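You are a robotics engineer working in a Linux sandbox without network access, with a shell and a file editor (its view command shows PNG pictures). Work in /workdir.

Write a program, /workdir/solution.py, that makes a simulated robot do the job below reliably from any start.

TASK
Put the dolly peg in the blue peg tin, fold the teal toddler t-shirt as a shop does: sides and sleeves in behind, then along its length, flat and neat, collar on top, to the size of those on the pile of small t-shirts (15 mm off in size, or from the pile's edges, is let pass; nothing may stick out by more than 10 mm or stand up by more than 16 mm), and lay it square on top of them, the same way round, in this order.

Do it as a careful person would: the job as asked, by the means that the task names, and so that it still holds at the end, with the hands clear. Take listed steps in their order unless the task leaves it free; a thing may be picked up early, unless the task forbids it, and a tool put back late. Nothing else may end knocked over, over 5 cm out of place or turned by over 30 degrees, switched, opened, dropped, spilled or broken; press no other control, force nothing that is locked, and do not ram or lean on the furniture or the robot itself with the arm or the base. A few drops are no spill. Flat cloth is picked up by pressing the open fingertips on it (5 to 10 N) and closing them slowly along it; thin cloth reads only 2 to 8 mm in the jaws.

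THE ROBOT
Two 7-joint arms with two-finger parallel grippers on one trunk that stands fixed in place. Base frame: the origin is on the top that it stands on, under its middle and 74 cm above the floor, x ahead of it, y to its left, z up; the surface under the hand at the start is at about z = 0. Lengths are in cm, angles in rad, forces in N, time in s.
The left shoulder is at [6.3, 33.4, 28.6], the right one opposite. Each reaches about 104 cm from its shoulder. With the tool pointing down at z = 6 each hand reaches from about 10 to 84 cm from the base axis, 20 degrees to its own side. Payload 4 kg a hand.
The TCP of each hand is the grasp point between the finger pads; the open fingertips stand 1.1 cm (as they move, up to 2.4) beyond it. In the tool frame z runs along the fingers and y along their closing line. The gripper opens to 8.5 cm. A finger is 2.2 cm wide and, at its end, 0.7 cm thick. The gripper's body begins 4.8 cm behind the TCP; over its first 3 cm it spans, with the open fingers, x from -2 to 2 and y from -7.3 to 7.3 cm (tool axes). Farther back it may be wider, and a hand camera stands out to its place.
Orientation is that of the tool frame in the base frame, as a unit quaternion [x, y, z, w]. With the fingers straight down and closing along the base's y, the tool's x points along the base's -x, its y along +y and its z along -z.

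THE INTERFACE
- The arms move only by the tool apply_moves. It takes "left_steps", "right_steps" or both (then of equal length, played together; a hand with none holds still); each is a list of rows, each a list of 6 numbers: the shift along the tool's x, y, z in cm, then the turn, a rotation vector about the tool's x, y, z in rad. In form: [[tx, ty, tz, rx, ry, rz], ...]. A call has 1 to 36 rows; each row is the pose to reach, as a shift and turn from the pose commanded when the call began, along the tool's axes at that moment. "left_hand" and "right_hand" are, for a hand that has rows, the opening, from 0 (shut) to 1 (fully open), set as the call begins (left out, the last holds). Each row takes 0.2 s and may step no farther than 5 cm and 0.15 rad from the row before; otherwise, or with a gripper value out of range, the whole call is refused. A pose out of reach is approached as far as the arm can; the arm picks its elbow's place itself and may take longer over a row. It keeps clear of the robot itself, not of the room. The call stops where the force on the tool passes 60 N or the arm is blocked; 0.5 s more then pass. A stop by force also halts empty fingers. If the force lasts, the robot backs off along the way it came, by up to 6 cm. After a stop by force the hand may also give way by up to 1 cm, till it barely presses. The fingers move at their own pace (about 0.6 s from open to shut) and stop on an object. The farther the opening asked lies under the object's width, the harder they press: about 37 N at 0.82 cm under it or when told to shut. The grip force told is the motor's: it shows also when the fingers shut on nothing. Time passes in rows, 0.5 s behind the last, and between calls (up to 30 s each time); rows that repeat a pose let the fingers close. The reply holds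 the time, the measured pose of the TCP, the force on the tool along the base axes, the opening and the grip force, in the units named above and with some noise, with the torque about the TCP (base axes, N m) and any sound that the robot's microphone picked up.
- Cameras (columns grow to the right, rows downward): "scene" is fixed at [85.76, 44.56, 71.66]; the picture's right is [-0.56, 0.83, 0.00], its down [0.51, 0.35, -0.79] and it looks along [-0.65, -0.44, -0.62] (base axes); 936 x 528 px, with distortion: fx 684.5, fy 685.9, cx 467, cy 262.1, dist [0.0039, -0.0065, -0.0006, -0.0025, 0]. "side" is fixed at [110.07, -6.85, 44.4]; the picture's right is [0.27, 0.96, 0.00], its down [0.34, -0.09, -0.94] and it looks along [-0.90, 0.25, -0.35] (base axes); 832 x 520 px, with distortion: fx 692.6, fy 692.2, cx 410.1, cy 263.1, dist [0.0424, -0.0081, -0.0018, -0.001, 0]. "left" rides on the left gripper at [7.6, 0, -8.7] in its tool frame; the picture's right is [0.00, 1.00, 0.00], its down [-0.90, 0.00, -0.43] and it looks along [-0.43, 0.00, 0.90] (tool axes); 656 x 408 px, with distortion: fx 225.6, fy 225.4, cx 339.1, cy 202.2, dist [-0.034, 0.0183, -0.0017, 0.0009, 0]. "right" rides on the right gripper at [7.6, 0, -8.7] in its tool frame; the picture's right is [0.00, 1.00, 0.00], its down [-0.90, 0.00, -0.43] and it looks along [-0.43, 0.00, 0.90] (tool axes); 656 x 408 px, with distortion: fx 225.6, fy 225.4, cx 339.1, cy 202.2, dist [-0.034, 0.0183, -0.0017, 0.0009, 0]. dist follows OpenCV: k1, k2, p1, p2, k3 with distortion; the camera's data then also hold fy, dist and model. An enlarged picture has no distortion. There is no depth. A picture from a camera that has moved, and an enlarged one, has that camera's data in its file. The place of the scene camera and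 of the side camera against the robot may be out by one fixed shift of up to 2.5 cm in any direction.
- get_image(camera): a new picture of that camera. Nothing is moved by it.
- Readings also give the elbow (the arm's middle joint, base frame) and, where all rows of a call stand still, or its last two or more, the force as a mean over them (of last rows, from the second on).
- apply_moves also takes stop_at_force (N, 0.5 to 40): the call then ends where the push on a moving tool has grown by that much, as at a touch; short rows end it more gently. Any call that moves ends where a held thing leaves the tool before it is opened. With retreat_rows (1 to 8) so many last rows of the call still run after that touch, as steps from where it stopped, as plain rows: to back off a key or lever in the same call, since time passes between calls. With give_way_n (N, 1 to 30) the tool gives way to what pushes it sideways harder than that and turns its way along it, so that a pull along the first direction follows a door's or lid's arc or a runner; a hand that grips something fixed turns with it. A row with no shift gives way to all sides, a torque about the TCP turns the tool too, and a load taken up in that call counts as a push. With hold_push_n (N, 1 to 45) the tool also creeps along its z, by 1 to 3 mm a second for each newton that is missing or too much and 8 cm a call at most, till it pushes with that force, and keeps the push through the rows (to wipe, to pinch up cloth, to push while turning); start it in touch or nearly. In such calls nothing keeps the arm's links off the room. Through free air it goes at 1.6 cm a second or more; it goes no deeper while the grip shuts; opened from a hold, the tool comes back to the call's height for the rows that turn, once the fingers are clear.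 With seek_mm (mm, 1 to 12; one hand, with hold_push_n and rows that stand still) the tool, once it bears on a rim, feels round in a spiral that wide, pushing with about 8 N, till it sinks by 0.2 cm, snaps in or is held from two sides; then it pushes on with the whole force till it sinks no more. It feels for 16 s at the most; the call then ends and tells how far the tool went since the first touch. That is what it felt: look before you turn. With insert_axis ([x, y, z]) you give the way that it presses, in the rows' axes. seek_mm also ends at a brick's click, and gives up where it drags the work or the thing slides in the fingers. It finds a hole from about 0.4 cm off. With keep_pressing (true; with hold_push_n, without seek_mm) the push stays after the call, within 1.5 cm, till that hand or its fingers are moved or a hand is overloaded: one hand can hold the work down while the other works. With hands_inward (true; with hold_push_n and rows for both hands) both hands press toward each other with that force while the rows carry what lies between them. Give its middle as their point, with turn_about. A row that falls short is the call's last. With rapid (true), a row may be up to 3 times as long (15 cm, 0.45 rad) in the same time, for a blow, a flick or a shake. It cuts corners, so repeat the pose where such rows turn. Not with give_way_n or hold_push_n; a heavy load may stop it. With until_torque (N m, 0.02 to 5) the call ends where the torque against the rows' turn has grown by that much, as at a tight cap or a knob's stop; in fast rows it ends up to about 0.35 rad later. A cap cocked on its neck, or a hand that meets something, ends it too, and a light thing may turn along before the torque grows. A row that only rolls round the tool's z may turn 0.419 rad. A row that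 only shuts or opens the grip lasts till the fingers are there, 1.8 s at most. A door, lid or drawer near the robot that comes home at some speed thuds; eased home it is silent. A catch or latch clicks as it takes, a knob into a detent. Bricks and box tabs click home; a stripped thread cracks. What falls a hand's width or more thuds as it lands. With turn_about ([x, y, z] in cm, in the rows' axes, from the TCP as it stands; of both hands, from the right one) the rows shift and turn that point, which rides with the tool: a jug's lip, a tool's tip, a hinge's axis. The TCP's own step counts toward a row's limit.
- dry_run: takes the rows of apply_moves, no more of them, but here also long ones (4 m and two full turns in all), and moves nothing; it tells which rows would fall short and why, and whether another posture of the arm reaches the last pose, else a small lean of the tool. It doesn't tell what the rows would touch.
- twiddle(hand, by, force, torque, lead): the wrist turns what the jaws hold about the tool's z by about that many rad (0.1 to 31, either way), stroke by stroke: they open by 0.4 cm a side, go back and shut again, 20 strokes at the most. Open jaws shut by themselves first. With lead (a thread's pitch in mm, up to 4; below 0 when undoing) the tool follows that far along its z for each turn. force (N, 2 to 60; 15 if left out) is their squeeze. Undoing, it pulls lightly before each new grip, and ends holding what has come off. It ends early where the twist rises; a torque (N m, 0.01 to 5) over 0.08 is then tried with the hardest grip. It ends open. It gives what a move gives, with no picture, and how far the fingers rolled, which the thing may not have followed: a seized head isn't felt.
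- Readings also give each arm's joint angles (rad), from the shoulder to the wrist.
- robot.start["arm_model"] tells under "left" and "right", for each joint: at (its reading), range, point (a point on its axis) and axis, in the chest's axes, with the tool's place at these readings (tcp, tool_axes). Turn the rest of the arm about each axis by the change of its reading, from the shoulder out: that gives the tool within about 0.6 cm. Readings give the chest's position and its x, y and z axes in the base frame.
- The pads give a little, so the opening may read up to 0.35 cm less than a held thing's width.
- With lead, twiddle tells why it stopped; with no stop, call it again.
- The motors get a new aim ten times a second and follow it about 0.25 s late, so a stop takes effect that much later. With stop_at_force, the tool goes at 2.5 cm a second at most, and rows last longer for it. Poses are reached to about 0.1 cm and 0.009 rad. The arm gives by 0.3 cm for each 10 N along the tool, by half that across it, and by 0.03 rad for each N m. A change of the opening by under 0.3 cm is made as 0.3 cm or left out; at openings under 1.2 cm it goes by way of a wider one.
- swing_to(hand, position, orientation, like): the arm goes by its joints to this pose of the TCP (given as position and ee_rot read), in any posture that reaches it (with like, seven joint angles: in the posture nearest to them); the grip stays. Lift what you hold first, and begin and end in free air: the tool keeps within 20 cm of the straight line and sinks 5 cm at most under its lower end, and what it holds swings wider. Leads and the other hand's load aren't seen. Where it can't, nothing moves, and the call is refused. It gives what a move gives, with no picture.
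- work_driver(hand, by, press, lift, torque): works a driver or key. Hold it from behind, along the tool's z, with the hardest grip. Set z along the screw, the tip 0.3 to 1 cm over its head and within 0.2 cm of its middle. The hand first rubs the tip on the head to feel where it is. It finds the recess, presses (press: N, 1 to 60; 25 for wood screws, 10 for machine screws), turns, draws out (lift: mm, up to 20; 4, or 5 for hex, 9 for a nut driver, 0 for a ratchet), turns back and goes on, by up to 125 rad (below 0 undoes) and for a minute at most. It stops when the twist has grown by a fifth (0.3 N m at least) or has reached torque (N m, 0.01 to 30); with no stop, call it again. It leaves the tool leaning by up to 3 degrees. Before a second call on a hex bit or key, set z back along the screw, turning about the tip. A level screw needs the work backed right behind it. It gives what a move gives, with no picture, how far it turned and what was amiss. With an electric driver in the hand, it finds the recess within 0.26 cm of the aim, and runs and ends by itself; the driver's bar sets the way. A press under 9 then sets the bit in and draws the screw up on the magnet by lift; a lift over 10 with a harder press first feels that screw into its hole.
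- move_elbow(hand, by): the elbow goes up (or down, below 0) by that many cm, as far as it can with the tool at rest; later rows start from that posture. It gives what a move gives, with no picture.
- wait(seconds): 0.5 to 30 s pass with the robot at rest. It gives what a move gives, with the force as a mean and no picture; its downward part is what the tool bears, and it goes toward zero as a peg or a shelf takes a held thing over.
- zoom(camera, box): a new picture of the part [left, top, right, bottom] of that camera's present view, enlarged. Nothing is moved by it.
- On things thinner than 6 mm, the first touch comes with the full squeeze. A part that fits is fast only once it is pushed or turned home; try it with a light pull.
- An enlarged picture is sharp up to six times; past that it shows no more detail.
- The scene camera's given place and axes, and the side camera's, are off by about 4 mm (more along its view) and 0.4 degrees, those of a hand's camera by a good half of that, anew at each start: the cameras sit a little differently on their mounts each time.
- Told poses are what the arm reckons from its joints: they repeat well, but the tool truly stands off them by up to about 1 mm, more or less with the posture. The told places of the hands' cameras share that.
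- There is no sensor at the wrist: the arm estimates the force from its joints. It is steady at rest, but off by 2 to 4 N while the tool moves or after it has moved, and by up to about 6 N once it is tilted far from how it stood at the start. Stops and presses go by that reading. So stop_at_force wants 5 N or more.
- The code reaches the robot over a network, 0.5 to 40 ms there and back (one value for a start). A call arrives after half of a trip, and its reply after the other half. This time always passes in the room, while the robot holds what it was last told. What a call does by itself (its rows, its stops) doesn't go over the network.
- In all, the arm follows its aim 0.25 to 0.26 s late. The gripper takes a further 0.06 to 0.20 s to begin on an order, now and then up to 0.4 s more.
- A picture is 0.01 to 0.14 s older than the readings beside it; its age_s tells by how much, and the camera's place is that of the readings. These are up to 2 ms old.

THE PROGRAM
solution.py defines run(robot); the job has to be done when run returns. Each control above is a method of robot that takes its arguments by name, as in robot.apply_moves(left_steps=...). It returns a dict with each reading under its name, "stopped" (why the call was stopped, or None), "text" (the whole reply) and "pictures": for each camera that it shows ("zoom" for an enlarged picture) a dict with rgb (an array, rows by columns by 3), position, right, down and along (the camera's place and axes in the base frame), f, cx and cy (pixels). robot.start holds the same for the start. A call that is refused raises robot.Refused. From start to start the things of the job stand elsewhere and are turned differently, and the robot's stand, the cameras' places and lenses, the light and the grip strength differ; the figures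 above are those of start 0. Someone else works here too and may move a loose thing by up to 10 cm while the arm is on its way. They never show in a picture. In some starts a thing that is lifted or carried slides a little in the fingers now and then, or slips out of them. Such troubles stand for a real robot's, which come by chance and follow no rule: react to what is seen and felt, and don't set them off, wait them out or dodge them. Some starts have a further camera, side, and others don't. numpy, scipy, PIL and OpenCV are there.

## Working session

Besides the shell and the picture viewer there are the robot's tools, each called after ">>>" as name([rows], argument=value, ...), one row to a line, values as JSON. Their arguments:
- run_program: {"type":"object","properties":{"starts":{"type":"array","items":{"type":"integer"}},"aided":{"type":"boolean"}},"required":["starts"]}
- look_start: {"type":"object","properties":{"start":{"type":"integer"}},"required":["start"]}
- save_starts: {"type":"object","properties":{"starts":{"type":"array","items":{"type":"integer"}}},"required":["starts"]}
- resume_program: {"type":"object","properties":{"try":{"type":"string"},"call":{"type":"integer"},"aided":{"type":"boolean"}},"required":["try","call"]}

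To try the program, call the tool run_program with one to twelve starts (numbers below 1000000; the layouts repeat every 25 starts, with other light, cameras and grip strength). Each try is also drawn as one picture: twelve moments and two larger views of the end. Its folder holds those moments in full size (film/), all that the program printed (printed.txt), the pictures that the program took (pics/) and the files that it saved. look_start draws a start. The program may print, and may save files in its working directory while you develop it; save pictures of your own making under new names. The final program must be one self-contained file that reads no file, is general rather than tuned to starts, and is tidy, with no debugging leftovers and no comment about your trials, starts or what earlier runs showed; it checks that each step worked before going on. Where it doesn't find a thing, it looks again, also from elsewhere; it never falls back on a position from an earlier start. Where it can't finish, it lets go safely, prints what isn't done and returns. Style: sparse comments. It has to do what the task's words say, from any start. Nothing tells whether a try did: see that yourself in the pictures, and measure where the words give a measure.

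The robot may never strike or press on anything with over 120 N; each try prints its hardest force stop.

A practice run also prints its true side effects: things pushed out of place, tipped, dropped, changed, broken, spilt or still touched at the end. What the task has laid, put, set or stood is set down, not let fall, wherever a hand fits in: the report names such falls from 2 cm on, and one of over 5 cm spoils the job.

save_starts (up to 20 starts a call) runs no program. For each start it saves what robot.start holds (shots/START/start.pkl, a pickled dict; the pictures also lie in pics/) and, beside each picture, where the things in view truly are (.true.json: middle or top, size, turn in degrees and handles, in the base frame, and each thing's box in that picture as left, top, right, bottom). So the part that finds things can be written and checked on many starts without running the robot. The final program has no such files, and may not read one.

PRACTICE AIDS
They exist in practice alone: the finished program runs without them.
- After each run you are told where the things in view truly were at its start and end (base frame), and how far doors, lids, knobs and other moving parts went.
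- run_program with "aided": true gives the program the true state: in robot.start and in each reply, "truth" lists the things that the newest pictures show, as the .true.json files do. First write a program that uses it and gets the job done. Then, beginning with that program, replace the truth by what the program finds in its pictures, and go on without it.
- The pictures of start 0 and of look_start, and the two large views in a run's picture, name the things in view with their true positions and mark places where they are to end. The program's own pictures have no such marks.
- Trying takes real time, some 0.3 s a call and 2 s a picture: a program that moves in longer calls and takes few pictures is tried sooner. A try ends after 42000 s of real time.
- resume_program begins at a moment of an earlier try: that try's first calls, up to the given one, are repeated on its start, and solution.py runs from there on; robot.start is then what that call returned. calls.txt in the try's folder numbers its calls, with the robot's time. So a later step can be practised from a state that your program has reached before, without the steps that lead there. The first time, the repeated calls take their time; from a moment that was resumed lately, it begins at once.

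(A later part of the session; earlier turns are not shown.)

```bash
cd /workdir; cat src/d_plan.py
```

```text
Hold = namedtuple("Hold", "points yaws")
Route = namedtuple("Route", "poses hands index cost")
PRESS_Z, DRAG = 0.05, 5.0
ARCH, PITCH = 0.6, 0.5
STACK_DRAG, STACK_PITCH, STACK_Z = 2.5, 0.6, 1.5


def path(keys):
    """Keys of poses [..., hold, 6] as paths [..., hold, key, 6]."""
    return np.stack(np.broadcast_arrays(*keys), -2)


def pinching(hold, lean=(0.0, 0.0)):
    return [pose(hold.points - np.multiply(lean, z), z, hold.yaws, lean) for z in (9, PRESS_Z)]


def leaving(keys):
    """The keys, and one more that draws the fingers out and up."""
    return keys + [pose(keys[-1][..., :2] - 4 * keys[-1][..., 4:], keys[-1][..., 2] + 9, keys[-1][..., 3], keys[-1][..., 4:])]


def lifting(hold, starts, way, depth, floor=0.0):
    """Keys that lift the cloth till it hangs free and bring the held points over the starts."""
    middles = [p.mean(-2, keepdims=True) for p in (hold.points, starts)]
    before, after = hold.points - middles[0], starts - middles[1]
    if starts.shape[-2] == 2:
        turn = wrap(heading(after) - heading(before))[..., :1]
    else:
        turn = wrap(heading(way) - hold.yaws)
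    keys = pinching(hold)
    for t, spread, z in ((0, 0.3, 0.4 * depth), (0, 1, depth + 4), (0.25, 1, depth + 7), (0.5, 1, depth + 7 + floor),
                         (0.75, 1, depth + 7 + floor), (1, 1, depth + 2 + floor)):
        reach = norm(before) + (norm(after) - norm(before)) * spread
        place = middles[0] + (middles[1] - middles[0]) * t + along(heading(before) + turn * t) * reach[..., None]
        keys.append(pose(place, z, hold.yaws + turn * t))
    return keys


def laying(hold, ends, way, depth, end_z=0.5, rock=0.0):
    """Keys that lift the cloth and lay it down along way, drawing it straight. Rocking raises the second hand for a while."""
    keys = lifting(hold, ends - way * (depth + DRAG + 2), way, depth)
    if rock:
        for i in (3, 4, 5):
            arm = keys[i][..., :2] - keys[i][..., :2].mean(-2, keepdims=True)
            keys[i] = keys[i] + pose(arm * (math.cos(rock) - 1), norm(arm) * math.sin(rock) * np.array([-0.6, 1.4]), 0)
    low = pose(ends - way * 4, max(3.0, end_z), keys[-1][..., 3])
    return keys + [keys[-1] + (low - keys[-1]) * t for t in (1 / 3, 2 / 3, 1)] + [pose(ends, end_z, low[..., 3])]


def folding(keys, ends, end_z):
    """The keys, and more that take the held points over in an arch to the ends."""
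    start = keys[-1]
    shift = ends - start[..., :2]
    end = pose(ends, end_z, start[..., 3], -unit(shift) * PITCH)
    rise = pose((0, 0), 0.8 + ARCH * norm(shift) / 2, 0)
    return keys + [start + (end - start) * (1 - math.cos(a)) / 2 + rise * math.sin(a) for a in np.arange(1, 7) * math.pi / 6]


def stacking(hold, ends, way, depth, floor):
    """Keys that lift a packet by one end and lay it down along way on a floor, the fingers trailing with it."""
    keys = lifting(hold, ends - way * (depth + STACK_DRAG), way, depth, floor)
    lean = pose((0, 0), 0, 0, -way * STACK_PITCH)
    keys = [q + lean * np.clip((i - 1) / 5, 0, 1) for i, q in enumerate(keys)]
    end = pose(ends, floor + STACK_Z, keys[-1][..., 3]) + lean
    bulge = pose(way * 2, 2, 0)
    return keys + [keys[-1] + (end - keys[-1]) * t + bulge * math.sin(t * math.pi) for t in (0.25, 0.5, 0.75, 1)]


def gaps(balls, radii, others, other_radii):
    """How far each ball is from the nearest of the others."""
    return (norm(balls[..., None, :] - others[..., None, :, :]) - other_radii).min(-1) - radii


class Planner:
    """Finds routes that keep the arms in reach and clear of everything. A route's poses run by key and hand."""

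    BODY = np.array([(0, 0, 3)] + [(-0.7 - 0.37 * (z - 10), 0, z) for z in range(10, 71, 6)])
    BODY_RADII = np.array([7.0] + [5.3] * 11)
    HOME = np.array([38.0, 0.0])
    # How far a pose may be bent: in place, height, yaw, and lean with and across the yaw.
    PINCH_GIVE = (0, 0, 0, 0.1, 0.2, 0.02)
    LAY_GIVE = (0, 0, 0, 0.2, 0.3, 0.3)
    HANG_GIVE = (0, 0, 0, 0.35, 0.45, 0.45)
    FREE_GIVE = (6, 6, 6, 0.35, 0.35, 0.35)

    def __init__(self, arms, room):
        self.arms, self.room = [arms[s] for s in SIDES], room
        self.tried = []  # DEV
        parks = [np.array([46.0, 51.0 * SIGN[s]]) for s in SIDES]
        self.parked = np.array([pose(p, 26, arm.inward(p)) for p, arm in zip(parks, self.arms)])

    def faults(self, poses):
        """By how much the pairs of poses miss each of their limits."""
        radii, hand = Arm.RADII, Arm.HAND_BALLS
        balls = [arm.balls(poses[..., i, :]) for i, arm in enumerate(self.arms)]
        between, middle = poses[..., 0, :2] - poses[..., 1, :2], poses[..., :2].mean(-2)
        ahead = unit(sum(unit(middle - arm.base) for arm in self.arms) + (0.3, 0))
        uncrossed = dot(between, left_of(ahead)) + 0.4 * norm(between)
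        spare = [uncrossed[..., None]]
        for i, (arm, own) in enumerate(zip(self.arms, balls)):
            q = poses[..., i, :]
            spare += [gaps(own[..., 5:, :], radii[5:], balls[1 - i], radii) - 1,
                      gaps(own[..., 7:, :], radii[7:], self.BODY, self.BODY_RADII) - 1.5,
                      gaps(own[..., hand, :], radii[hand], own[..., :6, :], radii[:6]) - 3.5,
                      self.room.headroom(own[..., hand, :]) - radii[hand],
                      np.stack([2 * arm.joints(q)[2] - 1, (2.8 - np.abs(arm.twist(q))) * 20], -1)]
        return np.maximum(0, -np.concatenate(spare, -1))

    def choices(self, paths):
        """Each way to give the paths [..., hold, key, 6] to the hands; a hand without one is parked."""
        count = paths.shape[-3]
        for hands in itertools.permutations(range(2), count):
            for flips in itertools.product((0, math.pi), repeat=count):
                poses = np.tile(self.parked, paths.shape[:-3] + paths.shape[-2:-1] + (1, 1))
                for q, hand, flip in zip(np.moveaxis(paths, -3, 0), hands, flips):
                    twist = self.arms[hand].twist(q) - flip
                    turns = np.round((twist.max(-1) + twist.min(-1)) / (4 * math.pi))[..., None]
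                    poses[..., hand, :] = q + pose((0, 0), 0, flip + 2 * math.pi * turns)
                yield hands, poses

    def strain(self, poses):
        """A quick guess at the cost of routes before they are bent."""
        height = poses[..., 2].min(-1)
        return (self.faults(poses).sum(-1) * np.select([height <= PRESS_Z, height < 8], [0.3, 0.06], 0.02)).sum(-1)

    def least_strain(self, keys):
        return np.min([self.strain(poses) for _, poses in self.choices(path(keys))], 0)

    def bend(self, poses, give):
        """The poses, bent within their give till they are safe, and the cost of that; None if they can't be."""
        ahead, nudges = along(poses[..., 3]), 1e-3 * np.eye(13, 12, -1).reshape(13, 1, 2, 6)

        def bent(u):
            d = u * give
            return poses + np.concatenate([d[..., :4], d[..., 4:5] * ahead + d[..., 5:] * left_of(ahead)], -1)

        def cost(x):
            u = x.reshape(poses.shape)
            faults = (self.faults(bent(u + nudges)) ** 2).sum(-1)
            steps = np.diff(u, axis=0, prepend=u[:1], append=u[-1:])
            slope = ((faults[1:] - faults[0]) * 1e3).T.reshape(u.shape) + 0.2 * u - 0.4 * np.diff(steps, axis=0)
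            return faults[0].sum() + 0.1 * (u ** 2).sum() + 0.2 * (steps ** 2).sum(), slope.ravel()

        fit = optimize.minimize(cost, np.zeros(poses.size), jac=True, method="L-BFGS-B",
                                bounds=[(-3, 3)] * poses.size, options={"maxiter": 70, "ftol": 1e-4})
        result = bent(fit.x.reshape(poses.shape))
        self.tried.append((self.faults(result), result))  # DEV
        return (result, fit.fun) if self.faults(result).max() < 1.0 else None

    def routes(self, paths, costs=0.0, tries=24):
        """Safe routes along one of the paths [choice, hold, key, 6], the cheapest first."""
        paths = paths.reshape((-1,) + paths.shape[-3:])
        costs = np.broadcast_to(costs, len(paths))
        ranked = []
        for hands, poses in self.choices(paths):
            guess = costs + self.strain(poses)
            # Each later pick of a kind counts for less, so that other kinds get their turn.
            ranked += [(guess[i] + 0.5 * n, hands, i, poses[i]) for n, i in enumerate(np.argsort(guess)[:tries])]
        ranked.sort(key=lambda entry: entry[0])
        for start in range(0, tries, 6):
            found = []
            for _, hands, i, poses in ranked[start:start + 6]:
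                give = np.where(poses[..., 2:3] < 8, self.LAY_GIVE, self.HANG_GIVE)
                give[1] = self.PINCH_GIVE
                give[:, [h for h in range(2) if h not in hands]] = 0
                safe = self.bend(poses, give)
                if safe:
                    found.append(Route(safe[0], hands, i, costs[i] + safe[1]))
            yield from sorted(found, key=lambda route: route.cost)

    def flight(self, start, goal):
        """A route through the air that goes round each arm's own base, with the hands well apart."""
        t = (1 - np.cos(np.linspace(0, math.pi, 15)[1:-1, None])) / 2
        bases = np.array([arm.base for arm in self.arms])
        out, back = start[:, :2] - bases, goal[:, :2] - bases
        poses = start + (goal - start) * t[..., None]
        radius = norm(out) + (norm(back) - norm(out)) * t
        places = bases + along(heading(out) + (heading(back) - heading(out)) * t) * radius[..., None]
        between = places - places[:, ::-1]
        poses[..., :2] = places + unit(between) * np.maximum(0, 14 - norm(between) / 2)[..., None]
        poses[..., 2] = np.maximum(poses[..., 2], 12)
        safe = self.bend(poses, np.array(self.FREE_GIVE))
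        return np.concatenate([safe[0], [goal]]) if safe else None

    def placements(self, outlines, count=8):
        """Frames that put the weighted outlines on free table, the best few for each heading, and their costs."""
        lattice = Grid((0, 0), 60, 0.3).all_places().reshape(-1, 2)
        parts = [np.vstack([dense(o, 2.5), lattice[SHEET.sample(SHEET.filled(o), lattice, 0) > 0.5]]) for o, _ in outlines]
        points = np.vstack(parts)
        weights = np.concatenate([np.full(len(part), weight) for part, (_, weight) in zip(parts, outlines)])
        centres, space = Grid(self.HOME, np.array([34, 46]), 0.5).all_places().reshape(-1, 1, 2), self.room.space()
        found = []
        for angle in np.arange(24) * math.pi / 12:
            places = Frame(centres, angle).place(points)
            cost = 0.1 * np.clip(1.5 - TABLE.sample(space, places, -20), 0, 9) ** 2 @ weights
            cost += (norm(np.average(places, 1, weights) - self.HOME) / 20) ** 2
            found += [(centres[i], [angle], cost[i]) for i in np.argsort(cost)[:count]]
        found.sort(key=lambda entry: entry[2])
        centres, angles, costs = map(np.array, zip(*[entry for entry in found if entry[2] < found[0][2] + 25]))
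        return Frame(centres, angles), costs
```

```bash
cd /workdir; cat src/e_work.py
```

```text
Shot = namedtuple("Shot", "camera picture")
STATIONS = np.array([(38.0, 26.0), (38.0, -26.0), (46.0, 0.0)])
JAWS, WIPE_JAWS = 3.0, 1.3


def by_side(poses, hands=(0, 1)):
    return {SIDES[i]: poses[:, i] for i in hands}


class Worker:
    """Looks about, and takes the hands where they are wanted."""

    def __init__(self, robot):
        self.bot = Bot(robot)
        self.room = Room([np.zeros(2)] + [arm.base for arm in self.bot.arm.values()])
        self.planner = Planner(self.bot.arm, self.room)
        self.colours, self.eyes = {}, SIDES

    def view(self, shot, grid, z):
        return View(shot.picture, grid, z, self.colours[shot.camera])

    def closeup(self, shot, centre, radius, z):
        picture = self.bot.zoom(shot.camera, shot.picture, centre, radius)
        return self.view(Shot(shot.camera, picture), Grid(centre, radius + 1, 8), z)

    def survey(self):
        """Finds which hand cameras see well, and maps the top with them."""
        self.swing([self.bot.arm[s].eye_pose(over) for s, over in zip(SIDES, STATIONS)])
        shots, washed = [Shot(s, self.bot.picture(s)) for s in SIDES], {}
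        for s, picture in shots:
            self.colours[s], washed[s] = table_colour(picture)
        self.eyes = [s for s in SIDES if washed[s] <= max(0.3, min(washed.values()))]
        shots = [shot if shot.camera in self.eyes else self.look(over) for shot, over in zip(shots, STATIONS)]
        shots.append(self.look(STATIONS[2]))
        self.room.learn([self.view(shot, TABLE, 1.5) for shot in shots[::-1]])
        return shots[::-1]

    def look(self, over, distance=58):
        poses = {s: self.bot.arm[s].eye_pose(over, distance) for s in self.eyes}
        for s in sorted(poses, key=lambda s: abs(norm(over - self.bot.arm[s].base) - 44)):
            goal = self.planner.parked.copy()
            goal[SIDES.index(s)] = poses[s]
            if self.fly(goal, {s: OPEN}):
                return Shot(s, self.bot.picture(s))
        raise Trouble("no camera can be brought over the work")

    def locate(self, name, finder):
        """The tin or the pile, measured from straight above, and the view of it."""
        places = [thing.frame.centre for thing in [getattr(self.room, name)] if thing] + list(STATIONS)
        for _ in range(6):
            if not places:
                break
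            over = places.pop(0)
            shot = self.look(over, 48)
            rough = finder(self.view(shot, TABLE, 3.2), self.room.on_top)
            if rough and norm(rough.frame.centre - over) > 7:
                places.insert(0, rough.frame.centre)
            elif rough:
                view = self.closeup(shot, rough.frame.centre, 17, 3.2)
                if thing := finder(view, self.room.on_top):
                    self.room.follow(view, 0)
                    return thing, view
        raise Trouble(f"the {name} is not found")

    def swing(self, goal):
        waiting = dict(zip(SIDES, goal))
        for s in SIDES * 2:
            if s in waiting and self.bot.swing(s, waiting[s]):
                del waiting[s]
        return not waiting

    def hop(self, goal, grip):
        self.bot.resync()
        poses = self.planner.flight(np.array([self.bot.cmd[s] for s in SIDES]), goal)
        return poses is not None and self.bot.can(by_side(poses)) and self.bot.go(by_side(poses), grip=grip)

    def fly(self, goal, grip=None):
        """Takes both hands through the air, by way of their parking places if need be."""
        return self.hop(goal, grip) or self.swing(self.planner.parked) and self.hop(goal, grip)

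    def approach(self, routes, opening):
        """Brings the hands over the start of the first route that the arms can follow."""
        for route in routes:
            for s, park in zip(SIDES, self.planner.parked):
                if self.bot.contorted(s) and self.bot.cmd[s][2] > 15:
                    self.bot.swing(s, park)
            paths = by_side(route.poses[1:], route.hands)
            if self.fly(route.poses[0], dict.fromkeys(paths, opening)) and self.bot.can(paths):
                return route
        return None

    def pinch(self, poses):
        poses = {s: raised(q, norm(q[4:])) for s, q in poses.items()}
        if self.bot.go({s: [raised(q, 2)] for s, q in poses.items()}):
            self.bot.go({s: [q] for s, q in poses.items()}, step=0.8)
            self.bot.grip(dict.fromkeys(poses, 0))
        return self.holding(poses)

    def holding(self, sides):
        return all(0.1 < self.bot.width(s) < 2 for s in sides)

    def carry(self, paths):
        """Follows the paths with the cloth. After a slip, what is still held is laid down all the same."""
        if self.bot.go(paths):
            return self.holding(paths)
        key = np.sum([norm(p[:, :3] - self.bot.cmd[s][:3]) for s, p in paths.items()], 0).argmin()
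        if not self.bot.go({s: p[key:] for s, p in paths.items()}):
            self.lower(paths)
        return False

    def lower(self, sides):
        drop = min(self.bot.cmd[s][2] for s in sides) - 6
        if drop > 0:
            self.bot.go({s: [raised(self.bot.cmd[s], -drop)] for s in sides}, stop_at_force=15)

    def let_go(self, sides, opening=3.0, away=None):
        self.bot.grip(dict.fromkeys(sides, opening))
        self.bot.go({s: [away[s] if away else raised(self.bot.cmd[s], 9)] for s in sides}, step=3)

    def handle(self, routes, wipe=0.0):
        """Takes the cloth along one of the routes. Gives that route, or None, and whether the cloth came along."""
        route = self.approach(routes, JAWS)
        if not route:
            return None, False
        paths = by_side(route.poses, route.hands)
        done = self.pinch({s: p[1] for s, p in paths.items()}) and self.carry({s: p[2:-1] for s, p in paths.items()})
        if done and wipe:
            self.bot.grip(dict.fromkeys(paths, WIPE_JAWS))
            self.bot.go({s: [p[-2] - pose(wipe * unit(p[-2, 4:]), 0, 0)] for s, p in paths.items()}, step=1.5)
        self.let_go(paths, away=done and {s: p[-1] for s, p in paths.items()})
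        return route, done

    def give_up(self):
        """Sets down whatever is held, and draws the hands back."""
        for s in SIDES:
            if self.bot.width(s) < 2:
                self.lower([s])
            if self.bot.cmd[s][2] < 10:
                self.let_go([s])
```

```bash
cd /workdir; cat src/g_fold.py; cat src/h_run.py
```

```text
INSET, EDGE_INSET, GRIP_X = 1.4, 1.1, 7.0
CORNERS, OUTS = np.array([HEM, CUFF]), np.array([HEM_OUT, CUFF_OUT])
KITE = np.array([(2, 1), (9, -22), (9, -36), (3, -46), (-3, -46), (-9, -36), (-9, -22), (-2, 1)])
BOTH = np.array([-1, 1])
FIRST_LOSS, ROCK, WIPE, LEAN, PERP, FOLD_INSET = 2.0, 0.0, 0.0, 0.0, False, 1.4
SIDE_LOSS, END_LOSS, STACK_LOSS = 0.5, 1.0, 1.8
EDGE_YAW = math.pi / 2
SLACK = 1.3


def hold_tips(tips):
    return Hold(np.array([tip.point - INSET * tip.out for tip in tips]), np.array([heading(tip.out) for tip in tips]))


def hold_end(points, angle, end):
    """The hold at two points on the rim of the head (1) or foot (-1) of something headed that way."""
    return Hold(points - end * EDGE_INSET * along(angle), angle + EDGE_YAW)


def side_crease(side, offset):
    return Crease(math.pi * (side < 0), offset)


class ShirtWork:
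    """Spreads, folds and stacks the shirt, with a look at it before each move."""

    def __init__(self, worker, shots):
        self.worker, self.room, self.planner = worker, worker.room, worker.planner
        self.catalogue, self.chance = Catalogue(), np.random.default_rng(1)
        seen = [mask for mask in (find_shirt(worker.view(shot, TABLE, 1.0)) for shot in shots) if mask is not None]
        self.place = TABLE.middle(max(seen, key=np.sum)) if seen else STATIONS[2]
        self.pile = worker.locate("pile", find_pile)[0]
        self.width, self.length = self.pile.size + 0.5
        self.stage, self.angle = "heap", 0.0

    def run(self):
        for _ in range(45):
            cloth = self.see()
            block = cloth.block(self.angle)
            if self.stage == "stacked" and self.is_block(block, self.length) and self.is_square(block):
                return
            if self.stage in ("packet", "stacked") and self.is_block(block, self.length):
                self.stack(cloth, block)
            elif self.stage in ("strip", "packet") and self.is_block(block, np.ptp(PATTERN[:, 1])):
                self.fold_length(cloth, block)
            else:
                self.open_or_fold(cloth)
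        raise Trouble("the t-shirt would not lie neatly folded on the pile")

    def see(self):
        places = [self.place] + list(STATIONS)
        for tries in range(7):
            if not places:
                break
            over = places.pop(0)
            shot = self.worker.look(over)
            self.room.follow(self.worker.view(shot, TABLE, 3.2))
            z = {"heap": 1.0, "packet": 1.0, "stacked": Room.LOW + 0.8}.get(self.stage, 0.5)
            mask = find_shirt(self.worker.view(shot, TABLE, z))
            if mask is None:
                continue
            centre, radius = cv2.minEnclosingCircle(TABLE.outline(mask).astype(np.float32))
            self.place = np.array(centre)
            if norm(self.place - over) + radius > 29 and tries < 4:
                places.insert(0, self.place)
                continue
            view = self.worker.closeup(shot, self.place, radius + 3, z)
            if (mask := find_shirt(view)) is not None:
                return Cloth(view, mask)
        raise Trouble("the t-shirt is not found")

    def is_block(self, block, length):
        return max(np.abs(block.size - (self.width, length)).max(), block.ragged) < SLACK

    def is_square(self, block):
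        corners = self.pile.frame.local(block.frame.place(rectangle(block.size)))
        return np.abs(corners - rectangle(self.pile.size + 0.5)).max() < SLACK

    def move(self, stage, keys, costs, frames, middle, wipe=0.0):
        """Makes one of the moves; frames and middle tell where each would leave the shirt. False if there is no way."""
        route, done = self.worker.handle(self.planner.routes(path(leaving(keys)), costs), wipe)
        if done:
            self.stage = stage
            self.angle = float(np.ravel(frames.angle)[route.index])
            self.place = frames.place([middle]).reshape(-1, 2)[route.index]
        return route is not None

    def open_or_fold(self, cloth):
        lie = cloth.lie(self.catalogue)
        if lie.misfit < 1.2 and cloth.area > 620:
            if self.stage in ("side", "strip") and self.is_half_folded(cloth, lie) and self.fold_side(cloth, lie):
                return
            if self.spread(cloth, lie):
                return
        tips = cloth.tips()
        if self.stage == "kite" and tips:
            ends = [max(tips, key=lambda tip: tip.merit + 0.4 * end * dot(tip.point, along(self.angle))) for end in BOTH]
            span = norm(ends[0].point - ends[1].point)
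            if span > 39.5 and self.hang(ends, span - 2 * INSET + 0.5):
                return
            tips = ends[:1] + tips
        else:
            trail = -along(self.angle) * (0.08 if self.stage in ("hung", "cuffs") else 0)
            tips.sort(key=lambda tip: self.chance.normal(0, 0.25) - tip.merit - dot(tip.point, trail))
        if not any(self.take_tip(tip) for tip in tips):
            raise Trouble("no corner of the t-shirt is in reach")

    def take_tip(self, tip):
        """Hangs the shirt from one corner and lays it out, so that its tail is the corner farthest from that."""
        frames, costs = self.planner.placements([(KITE, 1), (rectangle((6, DRAG)) - (0, 46 + DRAG / 2), 0.3)])
        costs += self.planner.least_strain(pinching(Hold(frames.place([(0, 0), (0, -42)]), frames.angle)))
        return self.move("kite", laying(hold_tips([tip]), frames.centre, along(frames.angle), 46), costs, frames, (0, -21))

    def hang(self, tips, span, stage="hung"):
        """Hangs the shirt from two far corners and lays it out, which leaves one crease between them."""
        half = span / 2
        outline = np.array([(half + 1, 1), (half, -6), (15, -12), (14, -28), (-14, -28), (-15, -12), (-half, -6), (-half - 1, 1)])
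        frames, costs = self.planner.placements([(outline, 1), (rectangle((26, DRAG)) - (0, 28 + DRAG / 2), 0.2)], 5)
        for side in BOTH:
            later = Hold(frames.place([(side * half, 0), (side * 13, -27)]), frames.angle + [math.pi / 2, side * math.pi / 4])
            costs += self.planner.least_strain(pinching(later)) / 2
        frames, costs = Frame(*(np.r_[a, a] for a in frames)), np.r_[costs, costs]
        order = np.repeat(BOTH, len(costs) // 2)[:, None, None]
        ends = frames.place(order * np.array([(-half, 0), (half, 0)]))
        return self.move(stage, laying(hold_tips(tips), ends, along(frames.angle), 29), costs, frames, (0, -10))

    def corner(self, cloth, lie, point, out):
        place = lie.place(point)
        return cloth.tip(unit(place - lie.place(point - 2 * out)), place, 4)

    def side_tips(self, cloth, lie, side):
        return [self.corner(cloth, lie, point, out) for point, out in zip(CORNERS * (side, 1), OUTS * (side, 1))]

    def span(self, lie, tips):
        """How far apart the hands may go without straining any layer that they hold."""
        a, b = (lie.under(point) for point in hold_tips(tips).points)
        return norm(a[:, None] - b).min()

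    def spread(self, cloth, lie):
        """Hangs the shirt from two free corners that have its crease fall open."""
        tips = {side: self.side_tips(cloth, lie, side) for side in BOTH}
        miss = {side: np.array([norm(tip.point - lie.place(p)) for tip, p in zip(tips[side], CORNERS * (side, 1))]) for side in BOTH}
        cover = {side: np.array([lie.covered(p) for p in CORNERS * (side, 1)]) for side in BOTH}
        creased = lie.crease is not NO_CREASE
        fall = along(lie.crease.angle)
        log('        corners miss', miss, 'cover', cover, 'creased', creased)  # DEV
        sides = [side for side in BOTH if cover[side][0] < -1 and cover[side][1] < 1 and miss[side][0] < 3.5]
        sides.sort(key=lambda side: miss[side].sum() - sum(tip.merit for tip in tips[side]))
        for side in sides:
            if not creased or dot(fall, (-0.96 * side, 0.27)) > 0.6:
                if self.take_side(cloth, lie, side, tips[side], miss[side].max() < 2 and lie.misfit < 0.7):
                    return True
        if all(cover[side][0] < -1 and miss[side][0] < 3.5 for side in BOTH) and (not creased or fall[1] > -0.3):
            if self.take_hem(lie, [tips[side][0] for side in BOTH]):
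                return True
        if ROCK and self.stage == "hung":  # DEV
            for side in sides:  # DEV
                if self.take_side(cloth, lie, side, tips[side], False, ROCK):  # DEV
                    return True  # DEV
        cuffs = [tips[side][1] for side in BOTH]
        if max(cover[side][1] for side in BOTH) < 2 and self.stage != "cuffs":
            return self.hang(cuffs, self.span(lie, cuffs), "cuffs")
        return False

    def take_hem(self, lie, tips):
        """Hangs the shirt from its hem and lays it out."""
        frames, costs = self.planner.placements([(np.clip(PATTERN, -HEM[0] * np.array([1, 9]), HEM[0] * np.array([1, 9])), 1), (PATTERN, 0.3)], 5)
        costs += np.min([self.planner.least_strain(pinching(self.side_hold(frames, side))) for side in BOTH], 0)
        frames, costs = Frame(*(np.r_[a, a] for a in frames)), np.r_[costs, costs]
        order = np.repeat(BOTH, len(costs) // 2)[:, None, None]
        half = self.span(lie, tips) / 2
        ends = frames.place(order * np.array([(-half, 0), (half, 0)]) + (0, HEM[1] + 1))
        return self.move("open", laying(hold_tips(tips), ends, -along(frames.angle), 39), costs, frames, (0, 0))

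    def side_hold(self, frames, side):
        return Hold(frames.place((CORNERS - INSET * OUTS) * (side, 1)), heading(frames.way(OUTS * (side, 1))))

    def take_side(self, cloth, lie, side, tips, fold, rock=0.0):
        """Hangs the shirt from a hem corner and a cuff, lays it face down, and folds that side in if it is a clean hold."""
        lead = -side if cloth.print_area > 12 else side
        body = np.minimum(PATTERN, (self.width / 2, 99))
        spare = [np.maximum(PATTERN, (self.width / 2, -99)), np.array([(-18, 3), (-23, 4), (-27, 11), (-22, 10)])]
        frames, costs = self.planner.placements([(body * (lead, 1), 1)] + [(o * (lead, 1), 0.15) for o in spare], 6)
        held = (CORNERS - INSET * OUTS) * (lead, 1)
        way = frames.way(lead * unit(left_of(held[:1] - held[1:])))
        if not fold:
            held[1] = held[0] + unit(held[1] - held[0]) * self.span(lie, tips)
            keys = laying(hold_tips(tips), frames.place(held), way, 42, 0.5, rock)
            return self.move("open", keys, costs + self.planner.least_strain(pinching(self.side_hold(frames, -lead))), frames, (0, 0))
        keys = laying(hold_tips(tips), frames.place(held), way, 42, 1.0)
        ends = side_crease(lead, self.width / 2).mirrored(held) + (lead * FIRST_LOSS, 0)
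        return self.move("side", folding(keys, frames.place(ends), 1.2), costs + self.foresee(frames, -lead), frames, (-4 * lead, 0))

    def foresee(self, frames, side):
        """The strain of the moves that are left once the shirt lies half folded in the frames."""
        held = (CORNERS - INSET * OUTS) * (side, 1)
        hold = self.side_hold(frames, side)
        hem, collar = (frames.place([(-GRIP_X, y), (GRIP_X, y)]) for y in (HEM[1], 18))
        moves = [folding(pinching(hold), frames.place(side_crease(side, self.width / 2).mirrored(held)), 1.2)[1::3],
                 folding(pinching(hold_end(hem, frames.angle, -1)), collar, 2.0)[1::3],
                 self.onto_pile(hold_end(collar, frames.angle, 1), 17, self.length, True)[1::2]]
        return sum(self.planner.least_strain(keys) for keys in moves)

    def is_half_folded(self, cloth, lie):
        return (lie.misfit < 0.5 and cloth.print_area < 8 and abs(math.sin(lie.crease.angle)) < 0.08
                and abs(lie.crease.offset - self.width / 2) < 1.6)

    def fold_side(self, cloth, lie):
        side = -int(np.sign(math.cos(lie.crease.angle)))
        tips = self.side_tips(cloth, lie, side)
        hold = Hold(np.array([tip.point - FOLD_INSET * tip.out for tip in tips]), np.array([heading(tip.out) for tip in tips]) + PERP * math.pi / 2)
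        crease = Crease(lie.crease.angle + math.pi, self.width - lie.crease.offset + SIDE_LOSS / 2)
        ends = lie.frame.place(crease.mirrored(lie.frame.local(hold.points)))
        return self.move("strip", folding(pinching(hold, lie.frame.way((-side * LEAN, 0))), ends, 1.4), 0.0, lie.frame, (0, 0), WIPE)

    def fold_length(self, cloth, block):
        """Folds the hem up to the shoulders."""
        frame = block.frame
        hold = hold_end(np.array([cloth.rim(frame, side * GRIP_X, -1) for side in BOTH]), frame.angle, -1)
        crease = Crease(math.pi / 2, block.size[1] / 2 - self.length - END_LOSS / 2)
        ends = frame.place(crease.mirrored(frame.local(hold.points)))
        if not self.move("packet", folding(pinching(hold, along(frame.angle) * LEAN), ends, 2.0), 0.0, frame, (0, self.length / 2), WIPE):
            self.stage = "heap"

    def onto_pile(self, hold, depth, length, turn_over):
        """The keys for a packet that reaches depth beyond the hold."""
        across = GRIP_X * (-BOTH if turn_over else BOTH)
        ends = self.pile.frame.place(np.c_[across, np.full(2, depth - length / 2 - STACK_LOSS)])
        return stacking(hold, ends, along(self.pile.frame.angle), depth - STACK_LOSS, Room.LOW)

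    def stack(self, cloth, block):
        if self.stage == "packet":
            self.pile = self.worker.locate("pile", find_pile)[0]
        frame = block.frame
        rims = np.array([cloth.rim(frame, side * GRIP_X, 1) for side in BOTH])
        level = frame.local(rims)[:, 1].min()
        hold = hold_end(frame.place(np.c_[GRIP_X * BOTH, [level, level]]), frame.angle, 1)
        keys = self.onto_pile(hold, level - EDGE_INSET + block.size[1] / 2, block.size[1], cloth.print_area < 8)
        if not self.move("stacked", keys, 0.0, self.pile.frame, (0, 0)):
            raise Trouble("there is no way to carry the folded t-shirt to the pile")


def run(robot):
    worker = Worker(robot)
    undone = ["the peg is not in the tin", "the t-shirt is not neatly folded on the pile"]
    try:
        shots = worker.survey()
        PegWork(worker).run(shots)
        del undone[0]
        ShirtWork(worker, shots).run()
        print("The peg is in the tin and the t-shirt lies folded on the pile.")
    except (Trouble, robot.Refused) as trouble:
        worker.give_up()
        print(f"Not finished ({trouble}): {'; '.join(undone)}.")
```

```bash
cd /workdir; cat src/f_peg.py; cat src/z_dbg.py; cat src/e9.py; cat src/v1.txt; cat src/e10.py; cat src/x1.txt; cat q.txt
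```

```text
class PegWork:
    """Puts the peg in the tin."""

    SURE, HOVER, GRASP_Z = 0.24, 13.0, 0.3

    def __init__(self, worker):
        self.worker, self.bot, self.room = worker, worker.bot, worker.room

    def run(self, shots):
        for _ in range(5):
            self.worker.locate("tin", find_tin)
            peg = self.seek(shots)
            if peg and self.move(peg) and self.in_tin():
                return
            shots = self.worker.survey()
            if self.in_tin():
                return
        raise Trouble("the peg could not be put in the tin")

    def seek(self, shots):
        """Tries the likeliest places in the wide views from close by."""
        grid = Grid((40, 0), np.array([36, 58]), 4)
        places = grid.all_places()
        within = TABLE.sample(np.minimum(self.room.inside, self.room.to_low), places, -9) > 0.5
        views = [self.worker.view(shot, grid, 1.0) for shot in shots]
        for _ in range(4):
            guess = max((find_peg(view, within) for view in views), key=lambda found: found[1])[0].centre
            peg, contrast = find_peg(self.worker.closeup(self.worker.look(guess, 45), guess, 15, 1.0), True)
            if contrast > self.SURE:
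                return peg
            within &= norm(places - guess) > 8
        return None

    def routes(self, peg):
        """From a place along the peg to the tin, with the peg along the tin's length."""
        tin, paths, costs = self.room.tin.frame, [], []
        for offset, half in itertools.product((0.5, -1.5, 2.5), (0, math.pi)):
            start, yaw = peg.place([0, offset]), peg.angle + wrap(tin.angle + half - peg.angle)
            end = tin.centre + along(yaw) * offset
            keys = [pose(start, z, peg.angle) for z in (self.HOVER, self.GRASP_Z, self.HOVER)]
            keys += [pose((start + end) / 2, 18, (peg.angle + yaw) / 2), pose(end, 18, yaw), pose(end, 5, yaw)]
            paths.append([keys])
            costs.append(0.3 * abs(offset) + 0.3 * abs(yaw - peg.angle) + max(0, 4.5 - TABLE.sample(self.room.to_low, [start], 99)[0]))
        routes = self.worker.planner.routes(np.array(paths), np.array(costs), 12)
        return sorted(routes, key=lambda route: route.cost + 3 * (SIDES[route.hands[0]] not in self.worker.eyes))

    def sight(self, side, centre, z):
        return self.worker.view(Shot(side, self.bot.picture(side)), Grid(centre, 18, 8), z)

    def move(self, peg):
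        for _ in range(4):
            route = self.worker.approach(self.routes(peg), 3.4)
            if not route:
                return False
            (side, poses), = by_side(route.poses, route.hands).items()
            if side not in self.worker.eyes:
                break
            before, (peg, contrast) = peg, find_peg(self.sight(side, peg.centre, 1.0), True)
            if contrast < self.SURE:
                return False
            poses[:3, :2] += peg.centre - before.centre
            if norm(peg.centre - before.centre) < 1.2 and abs(wrap(peg.angle - before.angle)) < 0.2:
                break
        if self.bot.go({side: [raised(poses[1], 5)]}):
            self.bot.go({side: [raised(poses[1], norm(poses[1, 4:]))]}, step=1.5)
            self.bot.grip({side: 0.9})
        carried = self.held(side) and self.bot.go({side: poses[2:5]}) and self.held(side)
        if carried:
            self.set_down(side, poses[5])
        else:
            self.worker.lower([side])
        self.worker.let_go([side], 2.6)
        return carried

    def held(self, side):
        return 1.0 < self.bot.width(side) < 2

    def set_down(self, side, target):
        """Follows the tin if it has been moved, and lowers the peg till it touches the floor."""
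        for _ in range(3):
            old = self.room.tin.frame
            self.room.follow(self.sight(side, old.centre, 3.3), 1.5)
            new = self.room.tin.frame
            if new is old:
                break
            target = pose(target[:2] + new.centre - old.centre, 5, target[3] + wrap(2 * (new.angle - old.angle)) / 2, target[4:])
            self.bot.go({side: [raised(target, 13)]})
        if self.bot.go({side: [target, raised(target, -2.5)]}, step=2.5):
            self.bot.go({side: [raised(target, -4.8)]}, step=0.5, stop_at_force=6)

    def in_tin(self):
        tin, view = self.worker.locate("tin", find_tin)
        inner = view.grid.filled(tin.frame.place(rectangle(tin.size - 1.5)))
        return view.grid.area(view.grid.opened(inner & (view.v < 0.25) & (view.light > 0.4), 0.15)) > 4
import time,os,re,pickle
T0=time.time()
def dev_model():
    return pickle.load(open('/workdir/shots/0/start.pkl','rb'))
def log(*a):
    with open('log.txt','a') as f: print(*a,file=f)
def startno():
    m=re.search(r'start(\d+)',os.getcwd()); return int(m.group(1)) if m else -1
def tru(b):
    return {t['name']:t for t in b.last.get('truth') or []}
def tee(b):
    return tru(b).get('teal toddler t-shirt')
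def show(b,tag):
    L=b.last; t=tee(b)
    s=f"[{time.time()-T0:5.0f}r {L['time']:5.1f}s] {tag} {'STOP ' if L['stopped'] else ''}"
    for h in SIDES:
        s+=f" | {h[0]} {[round(v,1) for v in L[h+'_position']]} w{L[h+'_width']} g{L[h+'_gripper_force']} F{L[h+'_ft_force']}"
    if t: s+=f"\n        tee {t['own_corners']} neck {t['neck']} top {t['top_z']} open {t['lies_open']}".replace(', ',',')
    extra=[l for l in L['text'].split('\n') if not re.match(r'(time|left_|right_|chest|left joints|right joints)',l)]
    extra=[l[:200] for l in extra if 'as much as was asked' not in l]
    if extra: s+='\n        '+' / '.join(extra)
    log(s)
def snap(b,*cams):
    for c in cams or ('scene','side'):
        try: b.picture(c)
        except b.robot.Refused: pass
def keep(name,obj):
    pickle.dump(obj,open(name+'.pkl','wb'))
VARIANTS={}
LIMIT=(11,5400)
def fm(a,n=1): return np.round(np.asarray(a,float),n).tolist()
def instrument():
    G=globals(); G.update(VARIANTS.get(startno(),{})); log('variant',VARIANTS.get(startno()))
    S={'top':0,'ops':0}
    go,swing,can=Bot.go,Bot.swing,Bot.can
    def go2(self,paths,*a,**k):
        ok=go(self,paths,*a,**k)
        if not ok: show(self,'   GO CUT')
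        return ok
    def swing2(self,s,q):
        ok=swing(self,s,q)
        if not ok or self.last['time']>25: log('   swing',s,fm(q),ok)
        return ok
    def can2(self,paths):
        ok=can(self,paths)
        if not ok: log('   CANNOT',self.verdict[:400].replace('\n',' / '),{s:fm(p[-1]) for s,p in paths.items()})
        return ok
    Bot.go,Bot.swing,Bot.can=go2,swing2,can2
    pinch,carry,let_go,handle=Worker.pinch,Worker.carry,Worker.let_go,Worker.handle
    def pinch2(self,poses):
        ok=pinch(self,poses); show(self.bot,f' pinch {ok} '+str({s:fm(q,2) for s,q in poses.items()}))
        log('        joints',[self.bot.last[s+'_joint angles'] for s in SIDES]); return ok
    def carry2(self,paths):
        ok=carry(self,paths); show(self.bot,f' carry {ok} '+str({s:fm(p[-1],2) for s,p in paths.items()})); return ok
    Worker.pinch,Worker.carry=pinch2,carry2
    see,move,lie=ShirtWork.see,ShirtWork.move,Cloth.lie
    def lie2(self,c):
        if not hasattr(self,'_lie'): self._lie=lie(self,c)
        return self._lie
    Cloth.lie=lie2
    def see2(self):
        c=see(self); S['top']+=1; b=c.block(self.angle); g=c.grid; im=np.clip(c.view.rgb,0,255).astype(np.uint8)[...,::-1].copy()
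        show(self.worker.bot,f'SEE {S["top"]} {self.stage}')
        msg=f'        area {c.area:.0f} print {c.print_area:.0f} block {fm(b.frame.centre)} {math.degrees(b.frame.angle):.1f} size {fm(b.size)} ragged {b.ragged:.1f}'
        t=tee(self.worker.bot)
        if t: msg+=f' | true centre {t.get("centre")} size {t.get("size")} yaw {t.get("yaw")}'
        px=lambda p:np.round(g.cells(p)[...,::-1]).astype(np.int32)
        raw=im.copy()
        if self.stage not in('packet','stacked'):
            l=c.lie(self.catalogue); msg+=f'\n        lie {fm(l.frame.centre)} {math.degrees(l.frame.angle):.0f} crease {math.degrees(wrap(l.crease.angle)):.1f} {l.crease.offset:.1f} misfit {l.misfit:.2f}'
            if l.misfit<1.5:
                for p in px(l.place(dense(PATTERN,1.0))): cv2.circle(im,tuple(map(int,p)),1,(0,0,255),-1)
        if self.stage=='stacked':
            msg+=f'\n        corners vs pile {fm(self.pile.frame.local(b.frame.place(rectangle(b.size)))-rectangle(self.pile.size+0.5))}'
            cv2.polylines(im,[px(self.pile.frame.place(rectangle(self.pile.size)))],True,(0,255,255),1)
        log(msg)
        cv2.imwrite(f'top{S["top"]}_{self.stage}.jpg',im,[1,92])
        keep(f'view{S["top"]}',dict(rgb=raw,corner=g.corner,scale=g.scale,mask=np.packbits(c.mask),shape=g.shape,truth=self.worker.bot.last.get('truth'),colours=self.worker.colours,colour=c.view.table_is,stage=self.stage,angle=self.angle))
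        return c
    def move2(self,stage,*a):
        if S['ops']>=LIMIT[0] or time.time()-T0>LIMIT[1]: raise Trouble('dev limit')
        S['stage']=stage; self.planner.tried.clear(); t=time.time()
        log(f'MOVE {stage}'); ok=move(self,stage,*a); S['ops']+=ok
        if not ok: log('   NO ROUTE',sorted(round(float(f.max()),1) for f,_ in self.planner.tried)[:4])
        else: log(f'   -> {self.stage} angle {math.degrees(self.angle):.0f} place {fm(self.place)} took {time.time()-t:.0f}r')
        return ok
    ShirtWork.see,ShirtWork.move=see2,move2
    pmove,pin,loc=PegWork.move,PegWork.in_tin,Worker.locate
    def pmove2(self,peg):
        log('peg seen',fm(peg.centre),round(math.degrees(peg.angle)),'true',tru(self.bot).get('dolly peg')); ok=pmove(self,peg); show(self.bot,f'peg move {ok}'); return ok
    def pin2(self):
        ok=pin(self); log('in tin',ok); return ok
    def loc2(self,name,finder):
        r=loc(self,name,finder); t=tru(self.bot).get({'tin':'blue peg tin','pile':'folded red t-shirt'}[name]) or {}
        log(f'{name} {fm(r[0].frame.centre,2)} {math.degrees(r[0].frame.angle):.1f} {fm(r[0].size)} true {t.get("centre")} {t.get("yaw")} {t.get("size")}'); return r
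    PegWork.move,PegWork.in_tin,Worker.locate=pmove2,pin2,loc2
run0=run
def run(robot):
    instrument()
    try: run0(robot)
    except Exception:
        import traceback; log(traceback.format_exc()); print('CRASH')
    log('end',round(time.time()-T0))
SLACK=3.5; LIMIT=(12,5400)
def is_half_folded(self,cloth,lie): return lie.misfit<0.7 and cloth.print_area<8 and abs(math.sin(lie.crease.angle))<0.15 and abs(lie.crease.offset-self.width/2)<2.4
ShirtWork.is_half_folded=is_half_folded
_L=[327,334,337,347,349,352,359,362,374,377,384,387]
for i,n in enumerate(_L):
    VARIANTS[n]=dict(ROCK=[0,0,0,0,0.3,0,0,0,0.3,0.45,0,0.45][i],EDGE_YAW=[math.pi/2,0][i%2],PERP=i%2==0,FOLD_INSET=[0.6,1.2][i%2],PITCH=[0.55,0.85][i//2%2],ARCH=[0.45,0.3,0.7][i//4],
        LEAN=[0,0.4,0.4,0][i//2%4],WIPE=[4,0][(i//2+i//4)%2],FIRST_LOSS=[1,2,3][i%3],SIDE_LOSS=[1,2,3][i%3],STACK_PITCH=[0.85,0.6,0.3][(i//2)%3])
def setup(robot,n,stage,angle,place):
    instrument()
    W=Worker(robot); f=f'/workdir/cache/{n}.pkl'
    un=lambda t:(tuple(t.frame),t.size); th=lambda t:Thing(Frame(*t[0]),t[1])
    if os.path.exists(f):
        room,W.colours,W.eyes,tin,pile=pickle.load(open(f,'rb')); W.room.__dict__.update(room); W.room.tin,W.room.pile=th(tin),th(pile)
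    else:
        W.survey(); W.locate('pile',find_pile)
        pickle.dump(({k:v for k,v in W.room.__dict__.items() if k not in('tin','pile')},W.colours,W.eyes,un(W.room.tin),un(W.room.pile)),open(f,'wb'))
    S=ShirtWork.__new__(ShirtWork); S.worker,S.room,S.planner=W,W.room,W.planner
    S.catalogue,S.chance=Catalogue(),np.random.default_rng(1); S.place=np.array(place,float); S.pile=W.room.pile
    S.width,S.length=S.pile.size+0.5; S.stage,S.angle=stage,math.radians(angle)
    return W,S
NP=[0]
def save(rgb,tag):
    NP[0]+=1; im=np.ascontiguousarray(np.asarray(rgb)[...,::-1]); im=cv2.resize(im,(480,300),interpolation=cv2.INTER_AREA)
    cv2.putText(im,tag,(3,14),0,.5,(0,0,0),3); cv2.putText(im,tag,(3,14),0,.5,(0,255,255),1); cv2.imwrite(f'k{NP[0]:03d}.jpg',im,[1,90])
def peek(b,tag,sides=SIDES):
    for s in sides: save(b.robot.zoom(camera=s,box=[239,170,439,295])['pictures']['zoom']['rgb'],f'{tag} {s[0]} w{b.width(s)}')
def far(b,tag,p,r=18,cams=('side',)):
    st=pickle.load(open(f'/workdir/runs/cams{startno()}.pkl','rb')) if os.path.exists(f'/workdir/runs/cams{startno()}.pkl') else None
    if st is None:
        st={}
        for c in ('side','scene'):
            try: st[c]=b.picture(c)
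            except b.robot.Refused: pass
        pickle.dump(st,open(f'/workdir/runs/cams{startno()}.pkl','wb'))
    for c in cams:
        pic=st.get(c) or st['scene']; c=c if c in st else 'scene'; uv=project(pic,p); R=r*pic['f']/norm(np.array(p)-pic['position']); h,w=pic['rgb'].shape[:2]
        u,v=np.clip(uv[0],R,w-R),np.clip(uv[1],R*.625,h-R*.625)
        save(b.robot.zoom(camera=c,box=[int(u-R),int(v-R*.625),int(u+R),int(v+R*.625)])['pictures']['zoom']['rgb'],tag)
def watch(W):
    b=W.bot; pinch,carry,let_go=Worker.pinch,Worker.carry,Worker.let_go
    mid=lambda sides:np.mean([b.cmd[s][:3] for s in sides],0)
    def pinch2(self,poses):
        ok=pinch(self,poses); peek(b,'pinch',poses); return ok
    def carry2(self,paths):
        ok=carry(self,paths); peek(b,'end',paths); far(b,'end',mid(paths)); return ok
    def let_go2(self,sides,*a,**k):
        p=mid(sides); let_go(self,sides,*a,**k); far(b,'left',p)
    Worker.pinch,Worker.carry,Worker.let_go=pinch2,carry2,let_go2
def pop():
    L=open('/workdir/q.txt').read().strip().split('\n'); open('/workdir/q.txt','w').write('\n'.join(L[1:])); log('Q',L[0]); return eval(L[0])
def run(robot):
    try: experiment(robot)
    except Exception:
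        import traceback; log(traceback.format_exc()); print('CRASH',traceback.format_exc())
    log('end',round(time.time()-T0))
SLACK=3.5
def zfold(hold,frame,gx,depth,floor,hem_y,end_y,P):
    way=-along(frame.angle); x=gx*BOTH*-1
    at_y=lambda y:frame.place(np.c_[x,[y,y]])
    up=depth/2+P['up']; back=hem_y-(depth-up+P['curve'])
    keys=lifting(hold,at_y(hem_y+P['drag']),way,depth,floor); yaw=keys[-1][...,3]
    keys+=[pose(at_y(hem_y+P['drag']-3),floor+depth-3,yaw),pose(at_y((hem_y+back)/2),floor+(depth+up)/2-3,yaw),pose(at_y(back),floor+up,yaw)]
    R=end_y-back
    for a in np.arange(1,6)*math.pi/10:
        t=a/(math.pi/2); r=1-P['low']*math.sin(2*a)
        keys.append(pose(at_y(back+R*math.sin(a)*r),floor+1.8+(up-1.8)*math.cos(a)*r,yaw,way*P['pitch']*t))
    return keys
def pat(W,S,f,floor,pts):
    b=W.bot; s='right'
    for x,y in pts:
        p=f.place([x,y]); i=b.arm[s].inward(p); yaw=i+wrap(2*(f.angle-i))/2
        if abs(b.cmd[s][2]-floor-7)>1: g=S.planner.parked.copy(); g[1]=pose(p,floor+7,yaw); W.fly(g,{s:3})
        b.go({s:[pose(p,floor+7,yaw),pose(p,floor+2,yaw),pose(p,floor+0.6,yaw),pose(p,floor+0.6,yaw),pose(p,floor+7,yaw)]}); log('pat',x,y,tee(b) and tee(b)['top_z'])
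def experiment(robot):
    global JAWS
    P=dict(mode='B',lean=0.1,inset=2.2,jaws=3.5,gx=7.0,pitch=0.6,up=0,curve=2.5,drag=3,low=0.1,depth=16,loss=1); P.update(pop()); gx=P['gx']; JAWS=P['jaws']
    if P['mode']=='B':
        W,S=setup(robot,337,'strip',123,(40.7,-1)); watch(W); b=W.bot
        f=Frame(np.array([40.8,-0.8]),math.radians(123.1))
        hold=Hold(f.place([(-gx,17.9-P['inset']),(gx,17.1-P['inset'])]),f.angle+math.pi/2)
        keys=zfold(hold,S.pile.frame,gx,34,Room.LOW,7,8.3-P['inset']-P['loss'],P)
        keys[:2]=pinching(hold,-along(f.angle)*P['lean']); keys[1]=raised(keys[1],-.1)
        carry=Worker.carry
        def carry2(self,paths):
            n=len(next(iter(paths.values())))
            for lo,hi in ((0,n-8),(n-8,n-5),(n-5,n-2)):
                b.go({s:p[lo:hi] for s,p in paths.items()}); show(b,'part'); far(b,'part',at(S.pile.frame.centre,6+(n-hi)*2),16+(n-hi)*2.5,('side','scene'))
            return carry(self,{s:p[n-2:] for s,p in paths.items()})
        Worker.carry=carry2
        S.move('stacked',keys,0.0,S.pile.frame,(0,0))
    else:
        W,S=setup(robot,337,'packet',123,(36.3,6.4)); watch(W); b=W.bot
        f=Frame(np.array([36.4,6.4]),math.radians(122.6)); x=np.array([0.0]) if P['mode']=='G1' else gx*BOTH
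        hold=Hold(f.place(np.c_[x,0*x-10+P['inset']]),f.angle+math.pi/2); globals().update(STACK_PITCH=P['pitch'],STACK_DRAG=P['drag'])
        keys=stacking(hold,S.pile.frame.place(np.c_[-x,0*x-10+P['inset']+P['loss']]),-along(S.pile.frame.angle),P['depth'],Room.LOW)
        keys[3]=raised(keys[3],4)
        if len(x)==1:
            turn=wrap(S.pile.frame.angle-f.angle+math.pi)
            keys=[np.concatenate([q[...,:3],q[...,:1]*0+f.angle+math.pi/2+turn*np.clip((i-3)/4,0,1),q[...,4:]],-1) for i,q in enumerate(keys)]
        carry=Worker.carry
        def carry2(self,paths):
            n=len(next(iter(paths.values())))
            for lo,hi in ((0,n-4),(n-4,n-2)):
                b.go({s:p[lo:hi] for s,p in paths.items()}); show(b,'part'); far(b,'part',at(S.pile.frame.centre,6+(n-hi)*2),16+(n-hi)*2.5,('side','scene'))
            return carry(self,{s:p[n-2:] for s,p in paths.items()})
        Worker.carry=carry2
        S.move('stacked',keys,0.0,S.pile.frame,(0,0))
    c=S.see(); far(W.bot,'final',at(S.pile.frame.centre,4),14,('side','scene'))
    if S.stage=='stacked':
        pat(W,S,S.pile.frame,4.1,[(-6,-7),(0,-7),(6,-7),(6,-1),(0,-1),(-6,-1)])
        c=S.see(); far(W.bot,'patted',at(S.pile.frame.centre,4),14,('side','scene'))
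```

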